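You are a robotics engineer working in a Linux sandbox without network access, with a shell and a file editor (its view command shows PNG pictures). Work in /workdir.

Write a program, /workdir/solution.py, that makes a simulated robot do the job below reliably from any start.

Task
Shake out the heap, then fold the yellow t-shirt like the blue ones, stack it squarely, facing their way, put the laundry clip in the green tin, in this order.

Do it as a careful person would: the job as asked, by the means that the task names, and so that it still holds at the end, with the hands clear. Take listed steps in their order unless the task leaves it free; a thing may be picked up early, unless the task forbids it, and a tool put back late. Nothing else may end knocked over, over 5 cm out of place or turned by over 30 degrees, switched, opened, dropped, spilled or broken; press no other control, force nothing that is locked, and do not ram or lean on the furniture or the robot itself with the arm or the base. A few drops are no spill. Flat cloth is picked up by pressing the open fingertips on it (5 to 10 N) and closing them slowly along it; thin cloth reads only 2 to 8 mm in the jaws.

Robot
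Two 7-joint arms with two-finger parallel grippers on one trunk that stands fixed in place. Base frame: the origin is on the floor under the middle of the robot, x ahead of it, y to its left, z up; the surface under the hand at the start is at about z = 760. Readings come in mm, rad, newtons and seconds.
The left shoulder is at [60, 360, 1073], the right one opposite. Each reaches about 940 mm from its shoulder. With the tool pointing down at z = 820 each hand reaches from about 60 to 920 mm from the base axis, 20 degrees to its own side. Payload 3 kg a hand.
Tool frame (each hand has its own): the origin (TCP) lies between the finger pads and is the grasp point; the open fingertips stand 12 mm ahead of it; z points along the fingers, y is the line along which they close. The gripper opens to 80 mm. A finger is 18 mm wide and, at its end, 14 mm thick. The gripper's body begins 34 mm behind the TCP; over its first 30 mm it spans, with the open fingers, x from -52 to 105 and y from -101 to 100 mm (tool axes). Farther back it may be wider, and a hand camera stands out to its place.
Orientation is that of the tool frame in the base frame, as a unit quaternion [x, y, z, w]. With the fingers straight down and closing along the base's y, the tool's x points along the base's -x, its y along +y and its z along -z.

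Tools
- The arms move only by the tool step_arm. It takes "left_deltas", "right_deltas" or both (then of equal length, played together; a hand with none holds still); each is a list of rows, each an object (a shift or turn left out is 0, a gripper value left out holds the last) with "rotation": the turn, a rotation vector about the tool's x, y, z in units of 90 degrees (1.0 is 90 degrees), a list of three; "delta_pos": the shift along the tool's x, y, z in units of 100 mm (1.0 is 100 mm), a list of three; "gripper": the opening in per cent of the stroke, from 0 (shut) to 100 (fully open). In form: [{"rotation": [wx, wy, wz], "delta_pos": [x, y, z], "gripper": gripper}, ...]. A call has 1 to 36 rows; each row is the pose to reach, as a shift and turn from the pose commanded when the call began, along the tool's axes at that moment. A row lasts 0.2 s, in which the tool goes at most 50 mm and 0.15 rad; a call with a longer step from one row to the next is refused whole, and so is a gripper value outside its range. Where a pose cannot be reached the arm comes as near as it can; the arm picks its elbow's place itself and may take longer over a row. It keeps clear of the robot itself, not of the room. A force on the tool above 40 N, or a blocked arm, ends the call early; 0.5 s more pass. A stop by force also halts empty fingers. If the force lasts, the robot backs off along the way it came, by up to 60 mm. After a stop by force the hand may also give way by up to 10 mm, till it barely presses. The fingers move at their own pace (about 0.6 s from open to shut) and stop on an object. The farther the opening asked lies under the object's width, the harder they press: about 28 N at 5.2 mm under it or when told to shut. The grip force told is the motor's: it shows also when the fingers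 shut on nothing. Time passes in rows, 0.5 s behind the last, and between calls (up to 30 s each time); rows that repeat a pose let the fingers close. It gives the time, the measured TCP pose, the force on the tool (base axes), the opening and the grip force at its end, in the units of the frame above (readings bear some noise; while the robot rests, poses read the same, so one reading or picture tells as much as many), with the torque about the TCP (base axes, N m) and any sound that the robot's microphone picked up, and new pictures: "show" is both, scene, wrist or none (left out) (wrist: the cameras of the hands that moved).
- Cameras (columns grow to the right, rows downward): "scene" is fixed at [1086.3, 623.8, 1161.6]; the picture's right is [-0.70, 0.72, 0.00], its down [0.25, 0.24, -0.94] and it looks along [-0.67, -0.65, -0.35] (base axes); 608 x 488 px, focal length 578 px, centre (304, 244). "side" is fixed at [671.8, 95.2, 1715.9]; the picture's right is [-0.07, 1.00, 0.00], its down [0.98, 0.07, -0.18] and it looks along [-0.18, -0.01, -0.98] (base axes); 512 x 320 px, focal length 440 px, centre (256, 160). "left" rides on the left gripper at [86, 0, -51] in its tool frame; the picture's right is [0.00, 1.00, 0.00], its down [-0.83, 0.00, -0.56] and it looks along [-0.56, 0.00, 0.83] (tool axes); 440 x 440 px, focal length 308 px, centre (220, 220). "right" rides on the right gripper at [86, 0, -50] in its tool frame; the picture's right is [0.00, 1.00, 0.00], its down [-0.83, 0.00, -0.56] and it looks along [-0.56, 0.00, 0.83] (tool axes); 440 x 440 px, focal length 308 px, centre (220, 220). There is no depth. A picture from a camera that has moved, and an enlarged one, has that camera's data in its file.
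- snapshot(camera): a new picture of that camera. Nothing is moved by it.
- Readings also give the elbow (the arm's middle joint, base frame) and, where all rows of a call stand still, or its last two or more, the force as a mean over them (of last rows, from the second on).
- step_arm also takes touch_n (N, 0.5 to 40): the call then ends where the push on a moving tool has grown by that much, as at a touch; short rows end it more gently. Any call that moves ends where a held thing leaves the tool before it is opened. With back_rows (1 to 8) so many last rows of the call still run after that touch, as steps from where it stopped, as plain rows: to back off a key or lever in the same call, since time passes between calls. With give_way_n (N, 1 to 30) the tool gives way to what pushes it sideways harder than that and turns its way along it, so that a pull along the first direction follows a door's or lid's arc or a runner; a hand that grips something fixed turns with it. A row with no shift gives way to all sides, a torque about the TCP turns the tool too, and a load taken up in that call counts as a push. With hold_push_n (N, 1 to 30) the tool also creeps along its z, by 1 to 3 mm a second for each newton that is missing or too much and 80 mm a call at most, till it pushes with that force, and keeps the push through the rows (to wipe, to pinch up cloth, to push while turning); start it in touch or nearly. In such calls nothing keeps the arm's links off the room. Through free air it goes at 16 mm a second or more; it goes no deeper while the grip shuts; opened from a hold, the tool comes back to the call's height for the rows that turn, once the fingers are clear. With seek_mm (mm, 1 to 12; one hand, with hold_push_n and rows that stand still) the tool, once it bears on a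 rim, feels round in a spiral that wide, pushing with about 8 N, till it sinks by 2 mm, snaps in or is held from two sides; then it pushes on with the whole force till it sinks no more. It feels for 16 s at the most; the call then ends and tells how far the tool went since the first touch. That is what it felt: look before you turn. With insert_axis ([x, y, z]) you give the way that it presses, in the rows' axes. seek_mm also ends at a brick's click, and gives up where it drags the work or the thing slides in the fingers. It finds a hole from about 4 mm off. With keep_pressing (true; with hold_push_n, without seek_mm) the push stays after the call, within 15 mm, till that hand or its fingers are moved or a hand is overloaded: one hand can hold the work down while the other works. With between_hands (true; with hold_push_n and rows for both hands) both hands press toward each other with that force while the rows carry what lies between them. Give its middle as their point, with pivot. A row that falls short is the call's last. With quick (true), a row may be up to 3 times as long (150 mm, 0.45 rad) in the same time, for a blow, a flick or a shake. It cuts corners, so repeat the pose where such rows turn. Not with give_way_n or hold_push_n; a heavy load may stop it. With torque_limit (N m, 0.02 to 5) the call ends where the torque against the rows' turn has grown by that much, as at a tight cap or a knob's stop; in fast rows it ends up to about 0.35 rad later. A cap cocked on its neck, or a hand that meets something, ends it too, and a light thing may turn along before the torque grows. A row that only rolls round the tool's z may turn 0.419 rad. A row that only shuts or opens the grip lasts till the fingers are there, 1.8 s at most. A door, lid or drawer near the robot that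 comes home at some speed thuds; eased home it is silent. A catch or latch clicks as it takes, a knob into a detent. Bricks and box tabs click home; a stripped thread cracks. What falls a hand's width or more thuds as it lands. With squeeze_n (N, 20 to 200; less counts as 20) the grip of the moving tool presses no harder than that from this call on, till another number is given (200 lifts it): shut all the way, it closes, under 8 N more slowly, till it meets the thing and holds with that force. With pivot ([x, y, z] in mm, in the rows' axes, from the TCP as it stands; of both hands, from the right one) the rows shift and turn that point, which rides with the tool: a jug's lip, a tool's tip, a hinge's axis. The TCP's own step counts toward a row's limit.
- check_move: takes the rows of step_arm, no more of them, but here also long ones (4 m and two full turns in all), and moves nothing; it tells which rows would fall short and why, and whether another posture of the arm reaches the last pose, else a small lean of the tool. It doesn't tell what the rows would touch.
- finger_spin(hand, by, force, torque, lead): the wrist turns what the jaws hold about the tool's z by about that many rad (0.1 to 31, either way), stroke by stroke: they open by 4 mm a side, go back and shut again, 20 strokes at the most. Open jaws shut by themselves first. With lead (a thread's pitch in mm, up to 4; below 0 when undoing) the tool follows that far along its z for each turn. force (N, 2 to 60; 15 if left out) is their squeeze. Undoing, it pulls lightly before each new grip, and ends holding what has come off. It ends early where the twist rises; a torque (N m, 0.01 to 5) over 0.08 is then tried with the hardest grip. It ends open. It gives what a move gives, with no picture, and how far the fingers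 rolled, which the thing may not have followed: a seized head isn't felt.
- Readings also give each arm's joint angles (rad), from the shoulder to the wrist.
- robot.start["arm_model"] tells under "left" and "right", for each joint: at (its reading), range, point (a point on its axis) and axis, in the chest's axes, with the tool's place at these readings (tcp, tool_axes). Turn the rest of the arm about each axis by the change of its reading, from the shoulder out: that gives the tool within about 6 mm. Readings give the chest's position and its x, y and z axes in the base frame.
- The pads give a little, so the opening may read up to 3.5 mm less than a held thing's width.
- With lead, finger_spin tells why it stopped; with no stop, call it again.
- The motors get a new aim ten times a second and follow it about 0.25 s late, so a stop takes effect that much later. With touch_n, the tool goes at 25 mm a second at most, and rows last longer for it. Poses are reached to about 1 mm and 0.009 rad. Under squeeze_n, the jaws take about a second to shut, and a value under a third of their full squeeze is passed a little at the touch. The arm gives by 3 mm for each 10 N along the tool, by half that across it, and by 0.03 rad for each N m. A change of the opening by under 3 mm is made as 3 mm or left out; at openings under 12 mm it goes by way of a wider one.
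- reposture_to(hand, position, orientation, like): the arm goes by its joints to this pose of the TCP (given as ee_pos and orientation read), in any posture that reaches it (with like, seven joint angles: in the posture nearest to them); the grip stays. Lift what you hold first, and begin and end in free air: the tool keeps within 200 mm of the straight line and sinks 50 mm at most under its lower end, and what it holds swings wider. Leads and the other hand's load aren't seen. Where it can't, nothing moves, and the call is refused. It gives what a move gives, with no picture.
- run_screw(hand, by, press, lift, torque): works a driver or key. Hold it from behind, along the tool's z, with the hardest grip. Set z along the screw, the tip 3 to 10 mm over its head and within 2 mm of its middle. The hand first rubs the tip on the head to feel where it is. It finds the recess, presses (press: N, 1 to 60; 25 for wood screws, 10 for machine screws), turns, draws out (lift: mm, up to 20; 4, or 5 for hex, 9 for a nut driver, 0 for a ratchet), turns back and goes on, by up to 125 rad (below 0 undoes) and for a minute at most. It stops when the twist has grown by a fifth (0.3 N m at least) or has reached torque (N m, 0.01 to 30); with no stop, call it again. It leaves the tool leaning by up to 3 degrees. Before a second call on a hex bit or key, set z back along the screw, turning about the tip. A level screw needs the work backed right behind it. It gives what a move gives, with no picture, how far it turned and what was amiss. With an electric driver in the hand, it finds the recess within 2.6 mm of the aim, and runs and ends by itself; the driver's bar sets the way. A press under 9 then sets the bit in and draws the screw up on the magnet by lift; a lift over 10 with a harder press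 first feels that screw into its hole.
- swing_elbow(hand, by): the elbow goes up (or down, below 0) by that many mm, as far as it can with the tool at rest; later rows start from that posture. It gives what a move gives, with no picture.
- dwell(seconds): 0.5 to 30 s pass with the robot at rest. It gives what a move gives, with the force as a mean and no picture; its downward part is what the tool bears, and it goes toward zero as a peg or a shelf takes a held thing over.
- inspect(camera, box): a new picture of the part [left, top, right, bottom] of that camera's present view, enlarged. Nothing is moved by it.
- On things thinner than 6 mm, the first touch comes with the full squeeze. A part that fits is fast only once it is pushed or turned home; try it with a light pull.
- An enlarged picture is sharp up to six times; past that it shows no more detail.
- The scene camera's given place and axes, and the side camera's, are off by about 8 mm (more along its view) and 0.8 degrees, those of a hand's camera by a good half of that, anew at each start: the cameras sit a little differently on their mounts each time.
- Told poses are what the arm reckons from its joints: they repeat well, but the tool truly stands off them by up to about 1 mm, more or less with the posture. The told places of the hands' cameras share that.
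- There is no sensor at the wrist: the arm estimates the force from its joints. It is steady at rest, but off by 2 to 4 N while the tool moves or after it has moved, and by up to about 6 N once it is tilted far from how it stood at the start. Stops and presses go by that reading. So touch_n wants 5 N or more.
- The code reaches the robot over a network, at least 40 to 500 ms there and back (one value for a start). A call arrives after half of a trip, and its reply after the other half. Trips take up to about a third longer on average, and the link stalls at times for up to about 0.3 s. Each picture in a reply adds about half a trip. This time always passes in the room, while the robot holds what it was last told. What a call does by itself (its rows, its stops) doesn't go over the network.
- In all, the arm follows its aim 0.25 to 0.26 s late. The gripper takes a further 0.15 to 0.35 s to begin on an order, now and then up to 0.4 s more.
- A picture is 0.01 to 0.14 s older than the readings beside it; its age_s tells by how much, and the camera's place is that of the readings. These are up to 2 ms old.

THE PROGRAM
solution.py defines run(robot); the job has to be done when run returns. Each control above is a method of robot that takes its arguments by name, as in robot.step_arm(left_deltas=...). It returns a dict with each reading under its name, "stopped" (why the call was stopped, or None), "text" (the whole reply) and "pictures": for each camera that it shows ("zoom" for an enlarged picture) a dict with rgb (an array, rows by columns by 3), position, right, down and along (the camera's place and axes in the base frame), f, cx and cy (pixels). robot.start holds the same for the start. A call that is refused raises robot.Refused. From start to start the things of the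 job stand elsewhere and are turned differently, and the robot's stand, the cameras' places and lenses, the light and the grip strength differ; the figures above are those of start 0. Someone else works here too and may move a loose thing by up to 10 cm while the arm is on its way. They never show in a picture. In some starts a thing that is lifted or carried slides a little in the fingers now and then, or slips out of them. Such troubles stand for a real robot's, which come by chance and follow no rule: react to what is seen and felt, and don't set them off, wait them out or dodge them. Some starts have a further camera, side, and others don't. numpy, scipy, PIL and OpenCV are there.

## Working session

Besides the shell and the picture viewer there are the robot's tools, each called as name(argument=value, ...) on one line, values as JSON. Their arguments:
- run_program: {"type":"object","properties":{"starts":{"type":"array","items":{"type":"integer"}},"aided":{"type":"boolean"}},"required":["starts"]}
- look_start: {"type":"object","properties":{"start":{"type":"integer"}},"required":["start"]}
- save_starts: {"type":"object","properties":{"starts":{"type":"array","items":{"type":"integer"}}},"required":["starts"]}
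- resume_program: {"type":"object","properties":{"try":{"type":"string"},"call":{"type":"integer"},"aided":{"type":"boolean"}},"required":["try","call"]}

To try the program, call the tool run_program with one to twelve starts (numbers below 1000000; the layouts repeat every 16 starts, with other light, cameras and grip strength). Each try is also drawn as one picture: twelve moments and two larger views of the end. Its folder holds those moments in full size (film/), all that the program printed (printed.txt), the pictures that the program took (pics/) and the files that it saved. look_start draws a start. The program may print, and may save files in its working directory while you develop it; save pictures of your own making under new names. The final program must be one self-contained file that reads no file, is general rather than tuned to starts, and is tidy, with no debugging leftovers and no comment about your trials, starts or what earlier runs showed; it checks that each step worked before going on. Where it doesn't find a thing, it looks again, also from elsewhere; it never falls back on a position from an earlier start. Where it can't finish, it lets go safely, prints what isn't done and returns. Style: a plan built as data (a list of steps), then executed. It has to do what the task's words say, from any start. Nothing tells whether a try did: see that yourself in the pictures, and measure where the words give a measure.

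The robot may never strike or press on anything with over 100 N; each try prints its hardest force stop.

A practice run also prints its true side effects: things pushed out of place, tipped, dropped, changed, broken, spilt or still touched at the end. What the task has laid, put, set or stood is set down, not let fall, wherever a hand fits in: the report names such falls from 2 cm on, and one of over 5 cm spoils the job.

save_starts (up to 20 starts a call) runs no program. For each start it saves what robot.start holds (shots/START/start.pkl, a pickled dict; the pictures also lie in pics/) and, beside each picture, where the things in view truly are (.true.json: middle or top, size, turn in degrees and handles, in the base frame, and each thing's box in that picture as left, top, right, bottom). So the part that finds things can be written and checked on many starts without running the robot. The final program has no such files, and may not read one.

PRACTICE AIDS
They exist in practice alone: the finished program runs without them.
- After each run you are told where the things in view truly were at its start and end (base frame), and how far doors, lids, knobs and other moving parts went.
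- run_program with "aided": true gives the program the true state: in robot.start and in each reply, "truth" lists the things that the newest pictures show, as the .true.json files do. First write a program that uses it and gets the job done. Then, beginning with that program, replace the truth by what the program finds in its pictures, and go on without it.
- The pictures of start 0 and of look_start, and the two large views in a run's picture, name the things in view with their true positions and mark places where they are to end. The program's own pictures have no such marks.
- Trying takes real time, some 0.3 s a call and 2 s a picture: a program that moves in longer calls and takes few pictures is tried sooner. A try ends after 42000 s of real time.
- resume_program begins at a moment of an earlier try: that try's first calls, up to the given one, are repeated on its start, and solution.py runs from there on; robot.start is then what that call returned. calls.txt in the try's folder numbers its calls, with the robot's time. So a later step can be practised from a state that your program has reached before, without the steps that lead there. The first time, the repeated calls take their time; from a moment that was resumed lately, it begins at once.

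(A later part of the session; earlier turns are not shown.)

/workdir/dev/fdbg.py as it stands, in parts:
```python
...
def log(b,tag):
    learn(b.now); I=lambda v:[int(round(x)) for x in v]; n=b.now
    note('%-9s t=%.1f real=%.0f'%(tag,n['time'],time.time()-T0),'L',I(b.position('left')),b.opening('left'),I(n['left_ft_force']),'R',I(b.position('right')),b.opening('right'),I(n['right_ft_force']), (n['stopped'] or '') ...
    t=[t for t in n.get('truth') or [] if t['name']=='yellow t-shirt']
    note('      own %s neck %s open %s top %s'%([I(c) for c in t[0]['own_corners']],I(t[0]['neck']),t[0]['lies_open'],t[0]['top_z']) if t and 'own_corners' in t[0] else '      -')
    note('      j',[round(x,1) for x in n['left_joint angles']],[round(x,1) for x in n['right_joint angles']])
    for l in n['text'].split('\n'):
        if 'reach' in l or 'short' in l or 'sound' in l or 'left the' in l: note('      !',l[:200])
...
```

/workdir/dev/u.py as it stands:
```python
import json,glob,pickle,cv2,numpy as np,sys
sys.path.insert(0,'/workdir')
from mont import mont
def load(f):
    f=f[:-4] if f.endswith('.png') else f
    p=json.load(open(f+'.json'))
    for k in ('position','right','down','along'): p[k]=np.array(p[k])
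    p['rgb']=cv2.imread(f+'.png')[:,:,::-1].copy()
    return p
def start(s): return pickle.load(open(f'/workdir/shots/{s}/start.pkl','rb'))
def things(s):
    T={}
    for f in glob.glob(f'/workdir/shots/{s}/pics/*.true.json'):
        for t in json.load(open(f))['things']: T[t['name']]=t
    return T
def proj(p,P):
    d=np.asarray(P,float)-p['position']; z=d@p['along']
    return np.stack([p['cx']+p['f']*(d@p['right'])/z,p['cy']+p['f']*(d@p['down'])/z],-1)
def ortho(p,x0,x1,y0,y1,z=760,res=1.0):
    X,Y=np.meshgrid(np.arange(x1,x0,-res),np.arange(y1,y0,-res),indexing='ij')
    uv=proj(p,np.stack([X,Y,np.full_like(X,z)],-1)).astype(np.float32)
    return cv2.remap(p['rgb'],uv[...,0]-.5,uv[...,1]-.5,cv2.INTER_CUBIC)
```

```bash
cd /workdir; cat dev/f2.py; cat dev/fdbg.py; cat dev/x3.py
```

```text
# ---------------------------------------------------------------- seeing

CELL = 2.0
TRAY_SIZE = (270, 240, 9)
PILE_SIZE = (229, 189, 46)
BASKET_SIZE = (220, 270, 60)
TIN_SIZE = (120, 80, 30)
CLIP_SIZE = (80, 22, 16)

# The shirt's own frame has its origin in the big pad of the paw print and its x axis toward the collar.
COLLAR_TIP = 203
BODY_HALF_WIDTH = 158
PAW = [(0, 0, 23), (25, 40, 9), (48, 14, 9), (48, -14, 9), (25, -40, 9)]

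COLOURS = {
    "yellow": lambda red, yellow: (yellow - red > 0.42) & (red > 0.03),
    "pale yellow": lambda red, yellow: yellow - red > 0.3,
    "blue": lambda red, yellow: (red < 0.0) & (yellow < 0.04),
    "green": lambda red, yellow: (red < 0.0) & (yellow > 0.08),
    "red": lambda red, yellow: (red > 0.5) & (red - yellow > 0.25),
}


def tones(picture):
    """The logs of red over green, of green over blue, and of green."""
    r, g, b = np.moveaxis(np.log(cv2.GaussianBlur(picture["rgb"].astype(np.float32), (0, 0), 0.8) + 2.0), -1, 0)
    return r - g, g - b, g


def patches(mask, least=0):
    """The connected parts of a mask, the largest first."""
    labels, count = ndimage.label(mask)
    areas = np.bincount(labels.ravel())[1:]
    return [labels == k + 1 for k in np.argsort(-areas) if areas[k] >= least]


def coloured(picture, colour):
    return ndimage.binary_opening(COLOURS[colour](*tones(picture)[:2]), np.ones((2, 2)))


def shirt_in(picture):
    """The largest patch of yellow cloth, with its print filled in."""
    found = patches(ndimage.binary_opening(coloured(picture, "yellow"), np.ones((3, 3))), 200)
    return ndimage.binary_fill_holes(found[0]) if found else np.zeros(picture["rgb"].shape[:2], bool)


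def print_spots(picture):
    """How many brown spots there are with cloth all round them."""
    red, yellow, green = tones(picture)
    cloth = yellow - red > 0.32
    count = 0
    for spot in patches(ndimage.binary_opening((yellow - red < 0.24) & (red > 0.3), iterations=2), 60):
        ring = ndimage.binary_dilation(spot, iterations=10) & ~ndimage.binary_dilation(spot, iterations=5)
        inside = not (spot[[0, -1]].any() or spot[:, [0, -1]].any())
        count += inside and cloth[ring].mean() > 0.8 and np.median(green[spot]) < np.median(green[ring]) - 0.3
    return count


class Map:
    """A top view of part of the table: rows run along x, columns along y."""

    def __init__(self, centre, half_x, half_y):
        self.corner = np.array([centre[0] - half_x, centre[1] - half_y], float)
        steps = [np.arange(0, 2 * half, CELL) for half in (half_x, half_y)]
        self.xy = self.corner + np.stack(np.meshgrid(*steps, indexing="ij"), -1)

    def pixels(self, picture, z):
        ray = np.dstack([self.xy, np.full(self.xy.shape[:2], z)]) - picture["position"]
        depth = np.maximum(ray @ picture["along"], 1.0)
        return [(picture[centre] - 0.5 + picture["f"] * (ray @ picture[axis]) / depth).astype(np.float32)
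                for centre, axis in (("cx", "right"), ("cy", "down"))]

    def lay(self, picture, image, z):
        """An image from the picture's camera, as it would lie on the plane at height z; 0 out of view."""
        return cv2.remap(image.astype(np.float32), *self.pixels(picture, z), cv2.INTER_LINEAR)

    def seen(self, picture, z):
        return self.lay(picture, np.ones(picture["rgb"].shape[:2]), z) > 0.99

    def at(self, values, points):
        cells = np.rint((np.asarray(points)[..., :2] - self.corner) / CELL).astype(int)
        return values[tuple(np.moveaxis(np.clip(cells, 0, np.array(values.shape) - 1), -1, 0))]

    def fit(self, values, pattern, yaws, near, within):
        """The place where a pattern matches the values best, and the mean value that it finds there."""
        weights = pattern.weights
        far = np.linalg.norm(self.xy - np.asarray(near)[:2], axis=2) > within
        best = (-np.inf, None)
        for yaw in yaws:
            turn = cv2.getRotationMatrix2D((len(weights) // 2,) * 2, float(yaw), 1.0)
            kernel = cv2.warpAffine(weights, turn, weights.shape)
            match = cv2.filter2D(values.astype(np.float32), -1, kernel, borderType=cv2.BORDER_CONSTANT)
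            match[far] = -np.inf
            cell = np.unravel_index(np.argmax(match), match.shape)
            if match[cell] > best[0]:
                best = (float(match[cell]), Place(level(self.xy[cell]), float(yaw)))
        return best[1], best[0] / np.abs(weights).sum()


class Pattern:
    """Weights that are positive just inside an outline and negative just outside it."""

    def __init__(self, radius):
        steps = np.arange(-int(radius / CELL), int(radius / CELL) + 1) * CELL
        self.xy = np.stack(np.meshgrid(steps, steps, indexing="ij"), -1)
        self.weights = np.zeros(self.xy.shape[:2], np.float32)

    def edges(self, corners, width, weight=1.0):
        """Adds a line through corners that run clockwise round the thing, seen from above."""
        for a, b in zip(np.array(corners, float), np.array(corners[1:], float)):
            way = unit(b - a)
            along, inward = (self.xy - a) @ way, (self.xy - a) @ [way[1], -way[0]]
            band = (along >= 0) & (along < np.linalg.norm(b - a))
            self.weights += weight * band * np.clip(inward / CELL, -1, 1) * np.clip(1.5 - 1.5 * np.abs(inward) / width, 0, 1)
        return self

    def spots(self, spots, weight):
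        """Adds round holes (x, y, radius), each of the same weight."""
        for x, y, radius in spots:
            distance = np.linalg.norm(self.xy - [x, y], axis=2)
            hole, ring = distance < radius - 2, np.abs(distance - radius - 5) < 3
            self.weights += weight * (ring / ring.sum() - hole / hole.sum())
        return self


def rectangle(size, width):
    x, y = size[0] / 2, size[1] / 2
    return Pattern(np.hypot(x, y) + 2 * width).edges([(x, y), (x, -y), (-x, -y), (-x, y), (x, y)], width)


def find_coloured(picture, near, colour, size, slack):
    """A patch of this colour and of about this size, with its x axis along its length."""
    area = Map(near, 260, 330)
    top = TABLE + size[2]
    seen = ndimage.binary_erosion(area.seen(picture, top), iterations=2)
    mask = ndimage.binary_closing(area.lay(picture, coloured(picture, colour), top) > 0.5, iterations=3)
    for patch in patches(mask, 0.3 * size[0] * size[1] / CELL ** 2):
        centre, sides, angle = cv2.minAreaRect(area.xy[patch].astype(np.float32))
        if seen[patch].all() and np.abs(np.sort(sides)[::-1] - size[:2]).max() < slack:
            return Place(level(centre), nearest(angle + 90 * (sides[1] > sides[0]), -45))
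    return None


def find_clip(picture, near):
    return find_coloured(picture, near, "red", CLIP_SIZE, 22)


def find_tin(picture, near):
    return find_coloured(picture, near, "green", TIN_SIZE, 28)


def find_pile(picture, near):
    return find_coloured(picture, near, "blue", PILE_SIZE, 50)


def find_tray(picture, near, table_edge):
    """The tray is of a warmer brown than the table; the blue shirts count as part of it, its near end the most."""
    red, yellow, _ = tones(picture)
    area = Map(near, 300, 300)
    top = TABLE + TRAY_SIZE[2]
    blue = area.lay(picture, ndimage.binary_dilation(coloured(picture, "blue"), iterations=3), top) > 0.5
    shirt = area.lay(picture, ndimage.binary_dilation(shirt_in(picture), iterations=6), top) > 0.5
    open_view = area.seen(picture, top) & (area.xy[..., 0] > table_edge + 2) & ~shirt
    warmth = area.lay(picture, red + yellow, top)
    warmth = np.clip((warmth - np.percentile(warmth[open_view & ~blue], 35)) / 0.2 - 1, -1, 1)
    values = np.where(blue, 1, warmth) * open_view
    outline = rectangle(TRAY_SIZE, 8)
    outline.weights[outline.xy[..., 0] > -50] *= 0.3
    place, score = area.fit(values, outline, np.arange(-40, 41, 4), near, 130)
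    place, score = area.fit(values, outline, place.yaw + np.arange(-3, 3.1, 0.75), place.centre, 20)
    note('tray score',round(score,2))  #dbg
    return place if score > 0.25 else None


def find_basket(picture, near):
    """The basket's rim is brighter and warmer than what lies round it."""
    area = Map(near, 260, 330)
    top = TABLE + BASKET_SIZE[2]
    image = sum(tones(picture))
    values = area.lay(picture, image - np.median(image), top)
    place, score = area.fit(values, rectangle(BASKET_SIZE, 7), np.arange(-14, 15, 2), near, 150)
    note('basket score',round(score,3))  #dbg
    return place if score > 0.04 else None


def find_table_edge(picture):
    """The x of the table's front edge, where the warm brown of the floor ends."""
    area = Map(picture["position"] + 104 * X, 100, 200)
    red, yellow, _ = tones(picture)
    profile = np.median(area.lay(picture, red + yellow, TABLE), axis=1)
    drop = profile[:-4] - profile[4:]
    return float(area.xy[2 + np.argmax(drop), 0, 0]) if drop.max() > 0.08 else None


def hangs_across(pictures, start, end):
    """Whether sloping cloth, which looks paler than flat cloth, covers a line on the table."""
    area = Map(start, 20, apart(start, end) + 20)
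    cloth = np.max([area.lay(p, coloured(p, "pale yellow"), TABLE + 4) for p in pictures], axis=0) > 0.5
    return area.at(cloth, np.linspace(start, end, 40)).mean() > 0.75


class Cloth:
    """The shirt on the plane at height z, where all the pictures agree on it."""

    def __init__(self, pictures, centre, z, table_edge):
        self.map = area = Map(centre, 300, 340)
        views = [np.where(area.seen(p, z), area.lay(p, shirt_in(p), z), np.nan) for p in pictures]
        self.mask = np.fmin.reduce(views) > 0.5
        self.points = area.xy[self.mask]
        if len(self.points) < 2000:
            raise Trouble("the shirt is not in view")
        self.on_table = area.xy[..., 0] > table_edge + 4
        plain = np.mean([area.lay(p, coloured(p, "yellow"), z) for p in pictures], axis=0) * self.mask
        self.values = (2 * plain - 1) * self.on_table

    def share(self, start, end):
        """How much of a line lies on the cloth."""
        return self.map.at(self.mask, np.linspace(start, end, 40)).mean()

    def extent(self, start, way):
        """How far the cloth goes on from a point."""
        steps = np.arange(0, 330, CELL)
        return float(steps[np.argmin(self.map.at(self.mask, start + steps[:, None] * way))])

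    def outer_tips(self):
        """The two points that lie farthest apart across the table, the left one first."""
        way = heading(max(range(50, 131, 5), key=lambda yaw: np.ptp(self.points @ heading(yaw)[:2])))[:2]
        return [self.points[np.argmax(self.points @ way * SIDE[hand])] for hand in HANDS]

    def tail_and_end(self):
        """The nearest point and the one farthest from it, the left one first.

        A shirt that was trailed by a sleeve and a corner of its hem has its two sleeves there.
        """
        tail = self.points[np.argmin(self.points[:, 0])]
        end = self.points[np.argmax(np.linalg.norm(self.points - tail, axis=1))]
        return sorted([tail, end], key=lambda p: -p[1]) if abs(tail[1] - end[1]) > 160 else self.outer_tips()

    def hold_near(self, tip, yaw, gap, margin, hand_fits):
        """The place nearest to a tip, turned by about this yaw, where both fingers land well on the cloth."""
        inside = ndimage.distance_transform_edt(self.mask & self.on_table) * CELL
        spots = self.map.xy[inside > 0]
        best = (np.inf, None)
        for turn in range(-40, 41, 10) if len(spots) else ():
            finger = heading(yaw + turn + 90)[:2] * (gap / 2 + 7)
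            room = np.minimum(self.map.at(inside, spots + finger), self.map.at(inside, spots - finger))
            cost = np.linalg.norm(spots - tip, axis=1) + 6 * np.maximum(0, margin - room) + 0.15 * abs(turn)
            on_table = self.map.at(self.on_table, spots + finger) & self.map.at(self.on_table, spots - finger)
            cost[~(on_table & hand_fits(spots, yaw + turn))] = np.inf
            if cost.min() < best[0]:
                best = (cost.min(), Place(level(spots[np.argmin(cost)]), yaw + turn))
        if best[1] is None:
            raise Trouble("the shirt is out of reach")
        return best[1]

    def hem(self):
        """The middle of a straight near edge as wide as the body, with x into the cloth, and its length."""
        yaw = 0.0
        near = self.points[self.points[:, 0] < self.points[:, 0].min() + 130]
        for _ in range(2):
            left, right = (level(near[np.argmax(near @ heading(yaw + 135 * side)[:2])]) for side in (1, -1))
            yaw = bearing(left - right) - 90
        hem, half = Place((left + right) / 2, yaw), apart(left, right) / 2
        straight = self.share(hem.at(22, half - 20), hem.at(22, 20 - half)) > 0.9 and \
            self.share(hem.at(-28, half), hem.at(-28, -half)) < 0.1
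        note('hem',hem,half*2,straight)  #dbg
        return (hem, 2 * half) if straight and 120 < half < 180 and abs(yaw) < 35 else None

    def face(self, yaws, least):
        """The shirt's own frame, if the print shows and the collar points about one of these ways."""
        paw = Pattern(70).spots(PAW, 1.0)
        place, score = self.map.fit(self.values, paw, [yaw + turn for yaw in yaws for turn in range(-30, 31, 5)],
                                    self.points.mean(0), 220)
        note('paw',place,round(score,2))  #dbg
        if score < least:
            return None
        body = Pattern(265).spots(PAW, 200.0)
        body.edges([(-190, BODY_HALF_WIDTH), (10, BODY_HALF_WIDTH)], 14)
        body.edges([(10, -BODY_HALF_WIDTH), (-190, -BODY_HALF_WIDTH)], 14)
        place = self.map.fit(self.values, body, place.yaw + np.arange(-5, 5.1), place.centre, 5)[0]
        collar = self.collar(place)
        return place if collar is None else Place(place.centre, nearest(bearing(collar - place.centre), place.yaw))

    def collar(self, shirt):
        """The middle between the two points of the collar, if they stand out."""
        ahead, left = shirt.local(self.points).T
        tips = [self.points[np.argmax(ahead - 0.1 * np.abs(left - v) - 1000 * (np.abs(left - v) > 24))] for v in (50, -50)]
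        middle = level(np.mean(tips, axis=0))
        fits = abs(apart(*tips) - 102) < 16 and abs(apart(middle, shirt.centre) - COLLAR_TIP) < 20
        note('collar',middle,apart(*tips),apart(middle, shirt.centre),fits)  #dbg
        return middle if fits else None


import time, sys
T0=time.time(); TAG=['']; TRUE={}
def note(*a):
    with open('log.txt','a') as f, np.printoptions(precision=1,suppress=True): print(*a,file=f)
def mark(t): TAG[0]=t
def learn(now):
    for t in now.get('truth') or []:
        TRUE['low' if t['name']=='folded blue t-shirt' and t['centre'][2]<790 else t['name']]=t
def log(b,tag):
    learn(b.now); I=lambda v:[int(round(x)) for x in v]; n=b.now
    note('%-9s t=%.1f real=%.0f'%(tag,n['time'],time.time()-T0),'L',I(b.position('left')),b.opening('left'),I(n['left_ft_force']),'R',I(b.position('right')),b.opening('right'),I(n['right_ft_force']), (n['stopped'] or '')[:110])
    t=[t for t in n.get('truth') or [] if t['name']=='yellow t-shirt']
    note('      own %s neck %s open %s top %s'%([I(c) for c in t[0]['own_corners']],I(t[0]['neck']),t[0]['lies_open'],t[0]['top_z']) if t and 'own_corners' in t[0] else '      -')
    note('      j',[round(x,1) for x in n['left_joint angles']],[round(x,1) for x in n['right_joint angles']])
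    for l in n['text'].split('\n'):
        if 'reach' in l or 'short' in l or 'sound' in l or 'left the' in l: note('      !',l[:200])
_play=Arms.play
def play_logged(self,*a,**k):
    tag=TAG[0]; TAG[0]=''
    if tag.endswith('!'): k['show']='both'; tag=tag[:-1]
    if not tag:
        f=sys._getframe(1)
        while f.f_code.co_name in('go','fly'): f=f.f_back
        tag='.'+f.f_code.co_name
    r=_play(self,*a,**k); log(self,tag+('' if r else ' FAIL')); return r
Arms.play=play_logged
def compare(job,name,place):
    t=TRUE.get({'pile':'folded blue t-shirt','clip':'laundry clip','tin':'green tin','tray':'flat wooden tray','basket':'shallow wicker basket'}[name])
    note('   seen',name,place.centre[:2],'%.1f'%place.yaw,*(('err',(place.centre-t['centre'])[:2],'%.1f'%nearest(place.yaw-t['yaw'],0,90)) if t else ()))
def report(job):
    job.arms.robot.snapshot(camera='scene')
    for n in ('yellow t-shirt','folded blue t-shirt','low','flat wooden tray'): note('   TRUE',TRUE.get(n))
def setup(job):
    global APEX,SKEW,DRIFT
    learn(job.arms.now); s=job.arms.now
    k=int(s['left_ee_pos'][0]*10)+int(s['right_ee_pos'][0]*10); job.k=k
    DRIFT=(0,14)[k%2]; note('var',DRIFT,SKEW,k)

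INJ={11505:('shake_out',1,'left'),11133:('spread',1,'right'),10997:('fold_onto_pile',2,'left'),10816:('fold_across',2,'right'),8700:('bad',0,'')}
_ch=Job.check_hold; CNT={}
def check_hold(self):
    f=sys._getframe(1)
    while f.f_code.co_name in('shake',): f=f.f_back
    n=f.f_code.co_name; CNT[n]=CNT.get(n,0)+1; inj=INJ.get(self.k)
    if inj and inj[:2]==(n,CNT[n]):
        note('TROUBLE injected'); self.arms.go({inj[2]:to(grip=30)},PAUSE,PAUSE,PAUSE); self.arms.go({inj[2]:to(grip=0)})
    _ch(self)
Job.check_hold=check_hold
_cs=Job.check_stack
def check_stack(self):
    _cs(self); CNT['cs']=CNT.get('cs',0)+1
    if self.k==8700 and CNT['cs']==1: raise Trouble('injected')
    if self.k in(10060,7784,9693,9085):
        pile=self.places['pile']
        for a,l in ((-88,-45),(-88,40)):
            at=lambda h:{'left':to(pile.at(a,l,PILE_TOP+h),pile.yaw,0,0,30)}
            self.arms.fly(at(130),paced(at(60),30)); self.arms.play(at(25),step=10,touch_n=12); self.arms.go(at(110))
        self.view_pile(); report(self)
Job.check_stack=check_stack
```

View /workdir/pics/a.png

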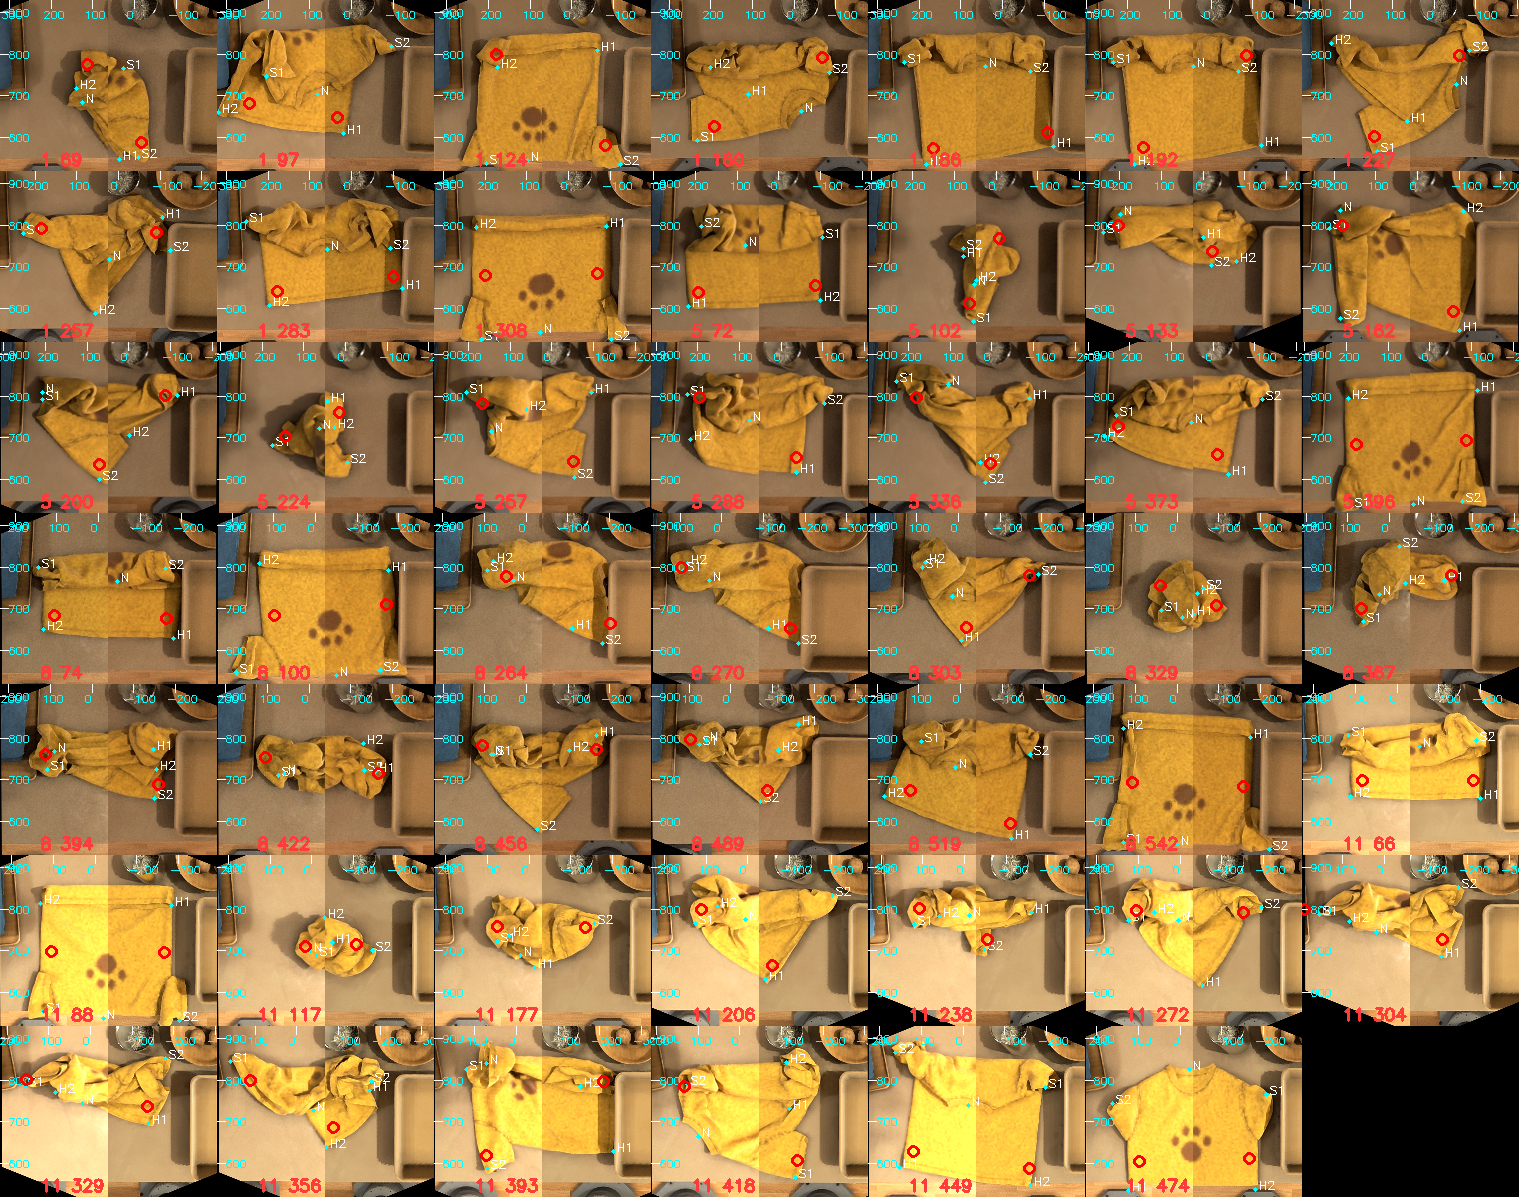

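```bash
cd /workdir/dev; cat ed.py; cat lg.py; python3 lg.py 023 1 183 194 | cut -c1-220; echo; python3 lg.py 023 8 262 272 | cut -c1-220; echo; python3 lg.py 023 8 327 345 | cut -c1-260; echo; python3 lg.py 023 1 118 128 | cut -c1-220
```

```text
def sub(f,a,b):
    s=open(f).read(); assert s.count(a)==1,(f,a,s.count(a)); open(f,'w').write(s.replace(a,b))
def between(f,a,b,new):
    s=open(f).read(); i=s.index(a); j=s.index(b,i); open(f,'w').write(s[:i]+new+s[j:])
# lg.py run start t0 t1 [own] : compact log
import sys,re
run,s,t0,t1=sys.argv[1],sys.argv[2],float(sys.argv[3]),float(sys.argv[4]); own='own' in sys.argv
t=0; last=''
for l in open(f'/workdir/runs/{run}_start{s}/log.txt'):
    m=re.search(r' t=([\d.]+)',l)
    if m: t=float(m.group(1))
    if not t0<=t<=t1: continue
    l=l.rstrip()
    if l.startswith('      own'):
        if not own or l==last: continue
        last=l
    if l.startswith('      j') and 'j' not in sys.argv[5:]: continue
    if l=='      -' or 'score' in l or 'TRUE' in l: continue
    l=re.sub(r'real=\d+ ','',l); l=re.sub(r'Place\(centre=array\(\[(.*?), +0\. *\]\), yaw=(-?\d+)\.?\d*\)',r'(\1 @\2)',l); l=l.replace(', ',',').replace('  ',' ')
    print(l[:170])
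.shake_out t=183.2 L [793,188,909] 44.5 [-2,1,-1] R [793,-63,909] 44.7 [0,-1,-1]
STEP spread the shirt face up
look   t=185.7 L [670,228,1082] 80.1 [-3,-1,-1] R [670,-103,1081] 79.7 [-2,1,1]
hem (561. , 23.4 @7) 312.8322234041755 True
pinch {'left': (574.1,164.8 @-82),'right': ( 611.3,-109.5 @97)} {'left': 0,'right': -7}
over FAIL t=188.3 L [574,165,782] 35.7 [-1,-2,-2] R [611,-109,783] 35.9 [-3,0,2] stopped in row 8 (right hand): the force on the tool passed its limit at 86 N (the readin
TROUBLE stopped in row 8 (right hand): the force on the tool passed its limit at 86 N (the readings are from after the stop); the commanded pose is now the measured one
.recover t=189.8 L [574,166,910] 35.7 [-2,-3,0] R [612,-109,910] 35.9 [0,0,2]
STEP shake out the heap
look   t=192.2 L [704,207,1079] 79.7 [-1,-1,-1] R [704,-122,1080] 79.9 [0,0,2]
pinch {'left': (580.8,156.6 @-50),'right': (798.8,-87.4 @90)} {'left': 10,'right': -7}

look   t=264.2 L [670,126,1082] 80.0 [1,0,0] R [672,-204,1081] 79.8 [0,0,2]
hem (690. ,-66.2 @-23) 316.9921134665656 True
pinch {'left': (776. , 49.4 @-113),'right': ( 662.5,-207.7 @66)} {'left': 0,'right': -7}
over FAIL t=266.8 L [777,48,831] 35.9 [1,0,-1] R [664,-202,833] 35.6 [1,1,6] stopped in row 8 (right hand): the force on the tool passed its limit at 53 N (the readings a
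TROUBLE stopped in row 8 (right hand): the force on the tool passed its limit at 53 N (the readings are from after the stop); the commanded pose is now the measured one
.recover t=268.4 L [777,49,910] 35.9 [1,1,0] R [664,-202,909] 35.8 [-1,-1,0]
STEP shake out the heap
look   t=270.3 L [762,75,1080] 79.9 [1,0,-1] R [764,-255,1079] 79.4 [0,0,-1]
pinch {'left': (799.3, 97.2 @-80),'right': ( 659.3,-166.8 @90)} {'left': 1,'right': -7}

.recover t=327.0 L [685,291,1200] 45.4 [2,0,0] R [751,-39,910] 44.5 [0,1,0]
STEP shake out the heap
look   t=329.0 L [690,126,1080] 80.0 [1,1,0] R [692,-203,1082] 80.0 [1,0,0]
pinch {'left': (754. , 36.8 @-110),'right': (712. ,-89.2 @100)} {'left': 10,'right': 5}
over   t=331.8 L [756,41,803] 40.0 [0,0,-1] R [707,-93,802] 40.0 [0,1,-1]
pinched  t=340.4 L [755,37,782] 7.0 [0,1,7] R [713,-90,777] 4.4 [0,0,7]
hang   t=344.9 L [521,28,1165] 4.7 [1,0,-1] R [527,-102,1168] 4.1 [-1,-1,1]

.spread  t=119.0 L [815,167,914] 45.2 [-1,-1,-2] R [815,-42,914] 44.9 [0,0,1]
STEP fold the shirt across
look   t=120.8 L [690,228,1080] 80.1 [0,0,-1] R [690,-102,1080] 79.9 [0,0,0]
paw (652. , 84.4 @180) 0.95
collar [540.  89.4  0. ] 126.0634760745554 112.04017136723775 False
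shirt (652. , 86.4 @183) {'left': 104.0,'right': 116.0}
TROUBLE the shirt does not lie flat
.recover t=122.4 L [690,228,1080] 80.1 [0,0,-2] R [690,-102,1080] 79.9 [-1,0,0]
STEP shake out the heap
look   t=123.8 L [685,236,1080] 80.1 [-1,-1,-2] R [686,-95,1080] 79.9 [0,0,1]
pinch {'left': (799.9,180.6 @-90),'right': (583.9,-83.4 @130)} {'left': 1,'right': -7}
over   t=126.5 L [800,180,803] 40.0 [-3,-2,0] R [582,-80,802] 40.0 [2,-1,1]
```

```bash
cd /workdir/dev; cat sm.sh; cat pk.py; ls /workdir; ls /workdir/tries 2>/dev/null | tail -15; cat fake2.py | head -80
```

```text
#!/bin/bash
for d in $(ls -d ../runs/$1_start* | sort -t t -k3 -n); do echo "== ${d##*start}: $(grep -E "^(STEP (shake|spread|fold)|TROUBLE|stack)|FAIL" $d/log.txt | grep -v '^widened' | sed -E 's/real=[0-9]+ //; s/STEP (shake|spread).*/#\1/; s/STEP fold the shirt/#/; s/TROUBLE/!/; s/, /,/g; s/the hem does not lie flat/hem/; s/the clip is not in the fingers/clip/; s/array//; s/ \(the readings.*//' | cut -c1-110 | tr '\n' '|')"; done
# packet in the pile frame, from TRUE lines
import sys,glob,ast,re,numpy as np
for r in sorted(glob.glob(f'/workdir/runs/{sys.argv[1]}_start*'),key=lambda r:int(r.split('start')[1])):
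    L=open(r+'/log.txt').read().split('\n'); var=[l for l in L if l.startswith('var')]
    T=[ast.literal_eval(l.strip()[5:]) for l in L if l.startswith('   TRUE')]
    for k in range(0,len(T),4):
        y,b=T[k],T[k+1]
        if not y or 'corners' not in y or y['centre'][2]<805: continue
        a=np.radians(b['yaw']+90); R=np.array([[np.cos(a),-np.sin(a)],[np.sin(a),np.cos(a)]])
        loc=lambda p:(np.array(p)[...,:2]-b['centre'][:2])@R
        C=loc(y['corners']); z=[int(c[2]) for c in y['corners']]
        print(r.split('start')[1],var[0][4:],'corners',' '.join('(%d,%d,%d)'%(*c,h) for c,h in zip(C,z)),'mid',loc(y['centre']).round(),'neck',loc(y['neck']).round(),'top',y['top_z'],'own',' '.join('(%d,%d)'%tuple(c) for c in loc(y['own_corners'])))
__pycache__
dev
mk.sh
mont.py
pics
runs
shots
show.py
solution.py
start0
# kinematic dry run with drawn pictures and a collision check
import sys,os,numpy as np
from scipy.spatial.transform import Rotation as Rot
from u import *
TR={0:(876,180,14),1:(830,381,2),2:(876,380,-6),3:(886,386,-5),4:(829,436,0),5:(848,374,-2),6:(846,164,-9),8:(843,275,-3),9:(835,218,-3),10:(885,376,0),11:(842,315,5),15:(887,168,8)}
BK={0:-467,1:-263,2:-286,3:-270,4:-227,5:-293,6:-488,8:-345,9:-465,10:-242,11:-382,15:-474}
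PTS={'finger':np.array([[x,y,12.] for x in(-9,9) for y in(-1,1)]),'body':np.array([[x,y,-34.] for x in(-25,0,25) for y in np.linspace(-101,101,15)]),'cam':np.array([[x,y,z] for x,z in((69,-62),(86,-50),(104,-38.)) for y in(-22,22)])}
class Fake:
    class Refused(Exception): pass
    def __init__(s,n):
        s.start=start(n); s.st=dict(s.start); s.calls=0; s.n=n; T=things(n); P=G['Place']; s.y0=y0=round(T['yellow t-shirt']['centre'][1]/50)*50
        s.o={'tin':P(np.array(T['green tin']['centre'][:2]+[0.]),T['green tin']['yaw']),'clip':P(np.array(T['laundry clip']['centre'][:2]+[0.]),T['laundry clip']['yaw']),'tray':P(np.array(TR[n][:2]+(0.,)),TR[n][2]),'basket':P(np.array([686,BK[n],0.]),0),'cup':P(np.array([940,y0-133,0.]),0),'bowl':P(np.array([910,y0-283,0.]),0)}
        s.held=None; s.said=set()
    def hit(s,h,p,R,op):
        for part,Q in PTS.items():
            Q=Q.copy()
            if part=='finger': Q[:,1]*=op/2+14
            Q=p+Q@R.T; o=s.o
            for name,m,top in (('table',Q[:,0]>553,756),('basket',o['basket'].covers(Q,(220,270))&~o['basket'].covers(Q,(196,246)),820),('pile',o['tray'].covers(Q+[5,0,0],(229,189)),806),('tray',o['tray'].covers(Q,(250,240)),768),('tin',o['tin'].covers(Q,(120,80))&(part!='finger'),790),('cup',np.linalg.norm(o['cup'].local(Q),axis=1)<41,812),('bowl',np.linalg.norm(o['bowl'].local(Q),axis=1)<80,802)):
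                if (m&(Q[:,2]<top+2)).any() and (STEP[0],h,part,name) not in s.said: s.said.add((STEP[0],h,part,name)); print('  HIT',STEP[0],h,part,name,p.round(),'by %.0f'%(top-Q[m,2].min()))
    def step_arm(s,left_deltas=None,right_deltas=None,quick=False,show='none',hold_push_n=0,**k):
        s.calls+=1; st=dict(s.st); n=0; P=G['Place']
        if left_deltas and right_deltas: assert len(left_deltas)==len(right_deltas)
        for h,D in (('left',left_deltas),('right',right_deltas)):
            if not D: continue
            assert 1<=len(D)<=36; n=len(D)
            p0=np.array(st[h+'_ee_pos']);R0=Rot.from_quat(st[h+'_orientation']); lp,lr=np.zeros(3),Rot.identity()
            for r in D:
                p=np.array(r['delta_pos'])*100;R=Rot.from_rotvec(np.array(r['rotation'])*np.pi/2)
                assert np.linalg.norm(p-lp)<=(150 if quick else 50),(p,lp); assert (lr.inv()*R).magnitude()<=(.45 if quick else .15)
                lp,lr=p,R; q=p0+R0.apply(p); M=(R0*R).as_matrix()
                if G['stretch'](h,q,M)>716: print('far',s.calls,h,q.round())
                if 'gripper' in r: st[h+'_opening']=max(17 if 'clip' in STEP[0] else 5,r['gripper']*.8)
                yaw=G['bearing'](M[:,1])-90
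                if h=='left':
                    on='clip' if 'clip' in STEP[0] and st['left_opening']<20 else 'tray' if STEP[0] in('make room for the shirt','bring the pile near','slide the pile back') and q[2]<781 else None
                    if on and not s.held: s.held=(P(q*[1,1,0],yaw).local(s.o[on].centre),s.o[on].yaw-yaw)
                    if on: s.o[on]=P(P(q*[1,1,0],yaw).at(*s.held[0]),yaw+s.held[1])
                    else: s.held=None
                    t=s.o['tin']
                    if ('tin back' in STEP[0] or 'for the tray' in STEP[0]) and q[2]<790:
                        l=t.local(q); s.o['tin']=P(t.at(*(l-np.clip(l,[-47,-8],[47,8]))),t.yaw)
                if not s.held: s.hit(h,q-M[:,2]*(-9 if 0 else 0)+(M[:,2]*(q[2]-775) if 0<hold_push_n<11 else 0),M,st[h+'_opening'])
            st[h+'_ee_pos']=list(p0+R0.apply(lp)); st[h+'_orientation']=list((R0*lr).as_quat())
        st['time']+=n*.2+.7; st['pictures']={}; s.st=st
        if show!='none':
            s.render()
            if 'onto' in STEP[0]: cv2.imwrite(f'p{s.calls}.png',st['pictures']['left']['rgb'][...,::-1]); G['note']('   fake tray',s.calls,s.o['tray'])
        return st
    def render(s):
        st=s.st; P=G['Place']; y0=s.y0; J=JOB[0]
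        half=[(191,0),(203,50),(160,145),(100,200),(20,160),(-209,158)]; face=True
        if 'spread' in STEP[0]: pl=P(np.array([830,y0-30,0.]),3); half[:3]=[(30,0)]; half[1]=(30,190); face=False
        elif 'across' in STEP[0] and st['time']-STEP[1]<6: pl=P(np.array([690 if s.n%2 else 640,y0-30,0.]),180*(s.n%2)+2)
        elif 'across' in STEP[0] or 'pile' in STEP[0]: pl=P(np.array([655,J.fold_line+21,0.]),91); half[-1]=(-21,158)
        else: pl=P(np.array([705,y0,0.]),20); half=[(80,0),(60,70),(0,105),(-70,50)]; face=False
        rect=lambda o,a,b,z:[o.at(x*a/2,y*b/2,z) for x,y in((1,1),(1,-1),(-1,-1),(-1,1))]
        polys=[(rect(P(np.array([y,0,0.]),0),60,3000,760),(170,110,62)) for y in(523,463,403)]
        polys+=[(rect(s.o['basket'],220,270,820),(150,112,66)),(rect(s.o['tray'],270,240,767),(110,72,38)),(rect(s.o['tray'],220,180,806),(70,95,112)),(rect(s.o['tin'],120,80,790),(45,62,45)),(rect(s.o['clip'],80,22,776),(130,48,38))]
        polys+=[([pl.at(a,v,763) for a,v in half+[(a,-v) for a,v in half[::-1]]],(150,105,33))]
        if face: polys+=[([pl.at(a+r*np.cos(t),v+r*np.sin(t),763) for t in np.arange(0,6.28,.4)],(80,50,30)) for a,v,r in G['PAW']]
        for h in ('left','right'):
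            R=Rot.from_quat(st[h+'_orientation']).as_matrix(); p=np.array(st[h+'_ee_pos'])
            pic={'position':p+R@[90,-6,-49],'right':R[:,1],'down':R@[-.826,0,-.564],'along':R@[-.564,0,.826],'f':308.5,'cx':220.,'cy':220.}
            im=np.full((440,440,3),(110,88,63),np.uint8)
            for Q,c in polys:
                if ((np.array(Q)-pic['position'])@pic['along']>1).all(): cv2.fillPoly(im,[((proj(pic,Q)-.5)*8).clip(-90000,90000).astype(np.int32)],c,shift=3)
            pic['rgb']=im; pic['position']=p+R@[86,0,-51]; st['pictures'][h]=pic
    def snapshot(s,camera): return s.st
if __name__=='__main__':
    os.makedirs('/tmp/fk',exist_ok=True); os.chdir('/tmp/fk')
    if os.path.exists('log.txt'): os.remove('log.txt')
    G={}; exec(open('/workdir/solution.py').read(),G); STEP=['',0]; JOB=[None]; G['hangs_across']=lambda *a: True
    def wrap(step):
        def act(job): STEP[:]=step.name,f.st['time']; JOB[0]=job; step.action(job)
        return step._replace(action=act)
    G['PLAN'][:]=[wrap(x) for x in G['PLAN']]
    for n in map(int,sys.argv[1:]):
        f=Fake(n); G['run'](f); print(n,'calls',f.calls,'time %.0f'%f.st['time'])
```

```bash
cd /workdir/dev; cat > t24.py <<'E'
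import sys,glob,re,numpy as np
for r in sorted(glob.glob('/workdir/runs/02[23]_start*')):
    out=[];step=''
    for l in open(r+'/log.txt'):
        if l.startswith('edge'): rim=float(l.split()[3])
        if l.startswith('STEP'): step=l.split()[1]+l.split()[-1][:3]
        if l.startswith('pinch {'):
            H=re.findall(r"'(left|right)': Place\(centre=array\(\[(.*?)\]\), yaw=(-?[\d.]+)",l)
            H={h:([float(v) for v in c.split(',')],float(y)) for h,c,y in H}
            if len(H)==2:
                (c,y),(c2,y2)=H['right'],H['left']
                a=np.radians(y); low=c[1]-34*abs(np.sin(a))-101*abs(np.cos(a))
                out.append('%s %d/%d'%(step[:1]+step[-3:],low-rim,np.hypot(c[0]-c2[0],c[1]-c2[1])))
    print(r[-11:],' '.join(out[:9]))
E
python3 t24.py; grep -h "near the other" ../runs/023_start8/log.txt | cut -c1-250; grep -B3 "near the other" ../runs/023_start8/log.txt | grep "^pinch" | cut -c1-250
```

```text
/022_start0 shea 106/167 sdup 116/282 facr 72/271 shea 3/364 sdup 77/286 shea 75/342 shea 64/324 shea 76/272 sdup -13/280
/022_start1 shea 106/174 sdup 54/276 shea -24/385 shea -29/329 shea -37/370 shea -27/348 shea -21/334 shea -30/370
022_start11 shea 149/174 sdup 23/268 shea 12/328 shea 3/304 shea 227/248 shea 23/410 shea 28/398
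022_start15 shea 124/161 sdup 97/262 facr 74/268 fpil 183/162
/022_start2 shea 133/178 sdup 51/278 facr 77/272 shea 144/151 shea 61/266 shea 36/398 shea 36/309 shea 46/271 shea 41/312
/022_start3 shea 104/177 sdup 10/274 shea -9/304 shea 11/295 shea 3/320 shea 10/307 shea 15/294
/022_start4 shea 92/175 sdup -11/272 facr 36/264 fpil -3/158
/022_start5 shea 102/180 sdup 24/286 shea -12/326 shea 15/309 shea -33/340 shea 10/340 shea -27/384 shea -19/368 shea 12/302
/022_start6 shea 197/160 sdup 188/246 facr 149/254 fpil 244/152
/022_start7 shea 190/180 sdup 57/270 facr 77/269 shea 20/397 shea 29/326 sdup 18/286 facr 84/267 fpil 23/161
/022_start8 shea 109/166 sdup -5/274 shea -4/309 shea -41/270 shea -23/266 shea 20/321 shea 19/308 sdup 50/262 facr 18/262
/022_start9 shea 127/169 sdup 54/274 facr 62/267 fpil 166/156
/023_start0 shea 64/179 sdup 117/275 facr 72/271 fpil 174/156
/023_start1 shea 90/177 shea 76/227 sdup 113/213 shea -43/341 shea 25/307 sdup -26/276 shea 9/327 shea 15/280 shea -14/278
023_start10 shea 46/183 sdup 4/294 facr 14/271 fpil -3/158
023_start11 shea 147/173 sdup 32/266 facr 48/270 shea 112/114 sdup 7/257 shea 80/208 shea 162/208 shea 149/172 shea 3/258
023_start12 shea 80/180 sdup 19/286 facr 22/269 fpil 88/160
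023_start13 shea 91/181 sdup -8/276 facr 1/271 fpil -6/156
023_start14 shea 125/180 sdup 8/276 facr 30/272 fpil 57/168
/023_start2 shea 185/177 sdup 53/274 facr 73/271 fpil 27/154
/023_start3 shea 104/178 sdup 18/272 facr 27/272 fpil -9/159
/023_start5 shea 102/181 sdup 35/282 shea 81/165 shea 54/229 shea 23/340 shea -8/226 shea 149/130 shea 74/258 shea 81/269
/023_start7 shea 172/180 sdup 72/270 facr 92/266 fpil 27/162
/023_start8 shea 84/170 sdup 8/270 facr -7/271 fpil 46/151 shea 99/108 shea 16/163 sdup -70/281 shea 7/298 shea -52/195
hang FAIL t=221.6 real=6480 L [768, 9, 868] 8.2 [0, -2, 4] R [701, -76, 873] 9.0 [0, -1, 5] stopped in row 3 (left hand): the arm was blocked (arm near the other arm); the commanded pose is now the meas
TROUBLE stopped in row 3 (left hand): the arm was blocked (arm near the other arm); the commanded pose is now the measured one
pinched   t=219.5 real=6341 L [770, 13, 782] 8.5 [2, 0, 10] R [701, -77, 787] 9.6 [-1, -2, 6] 
```

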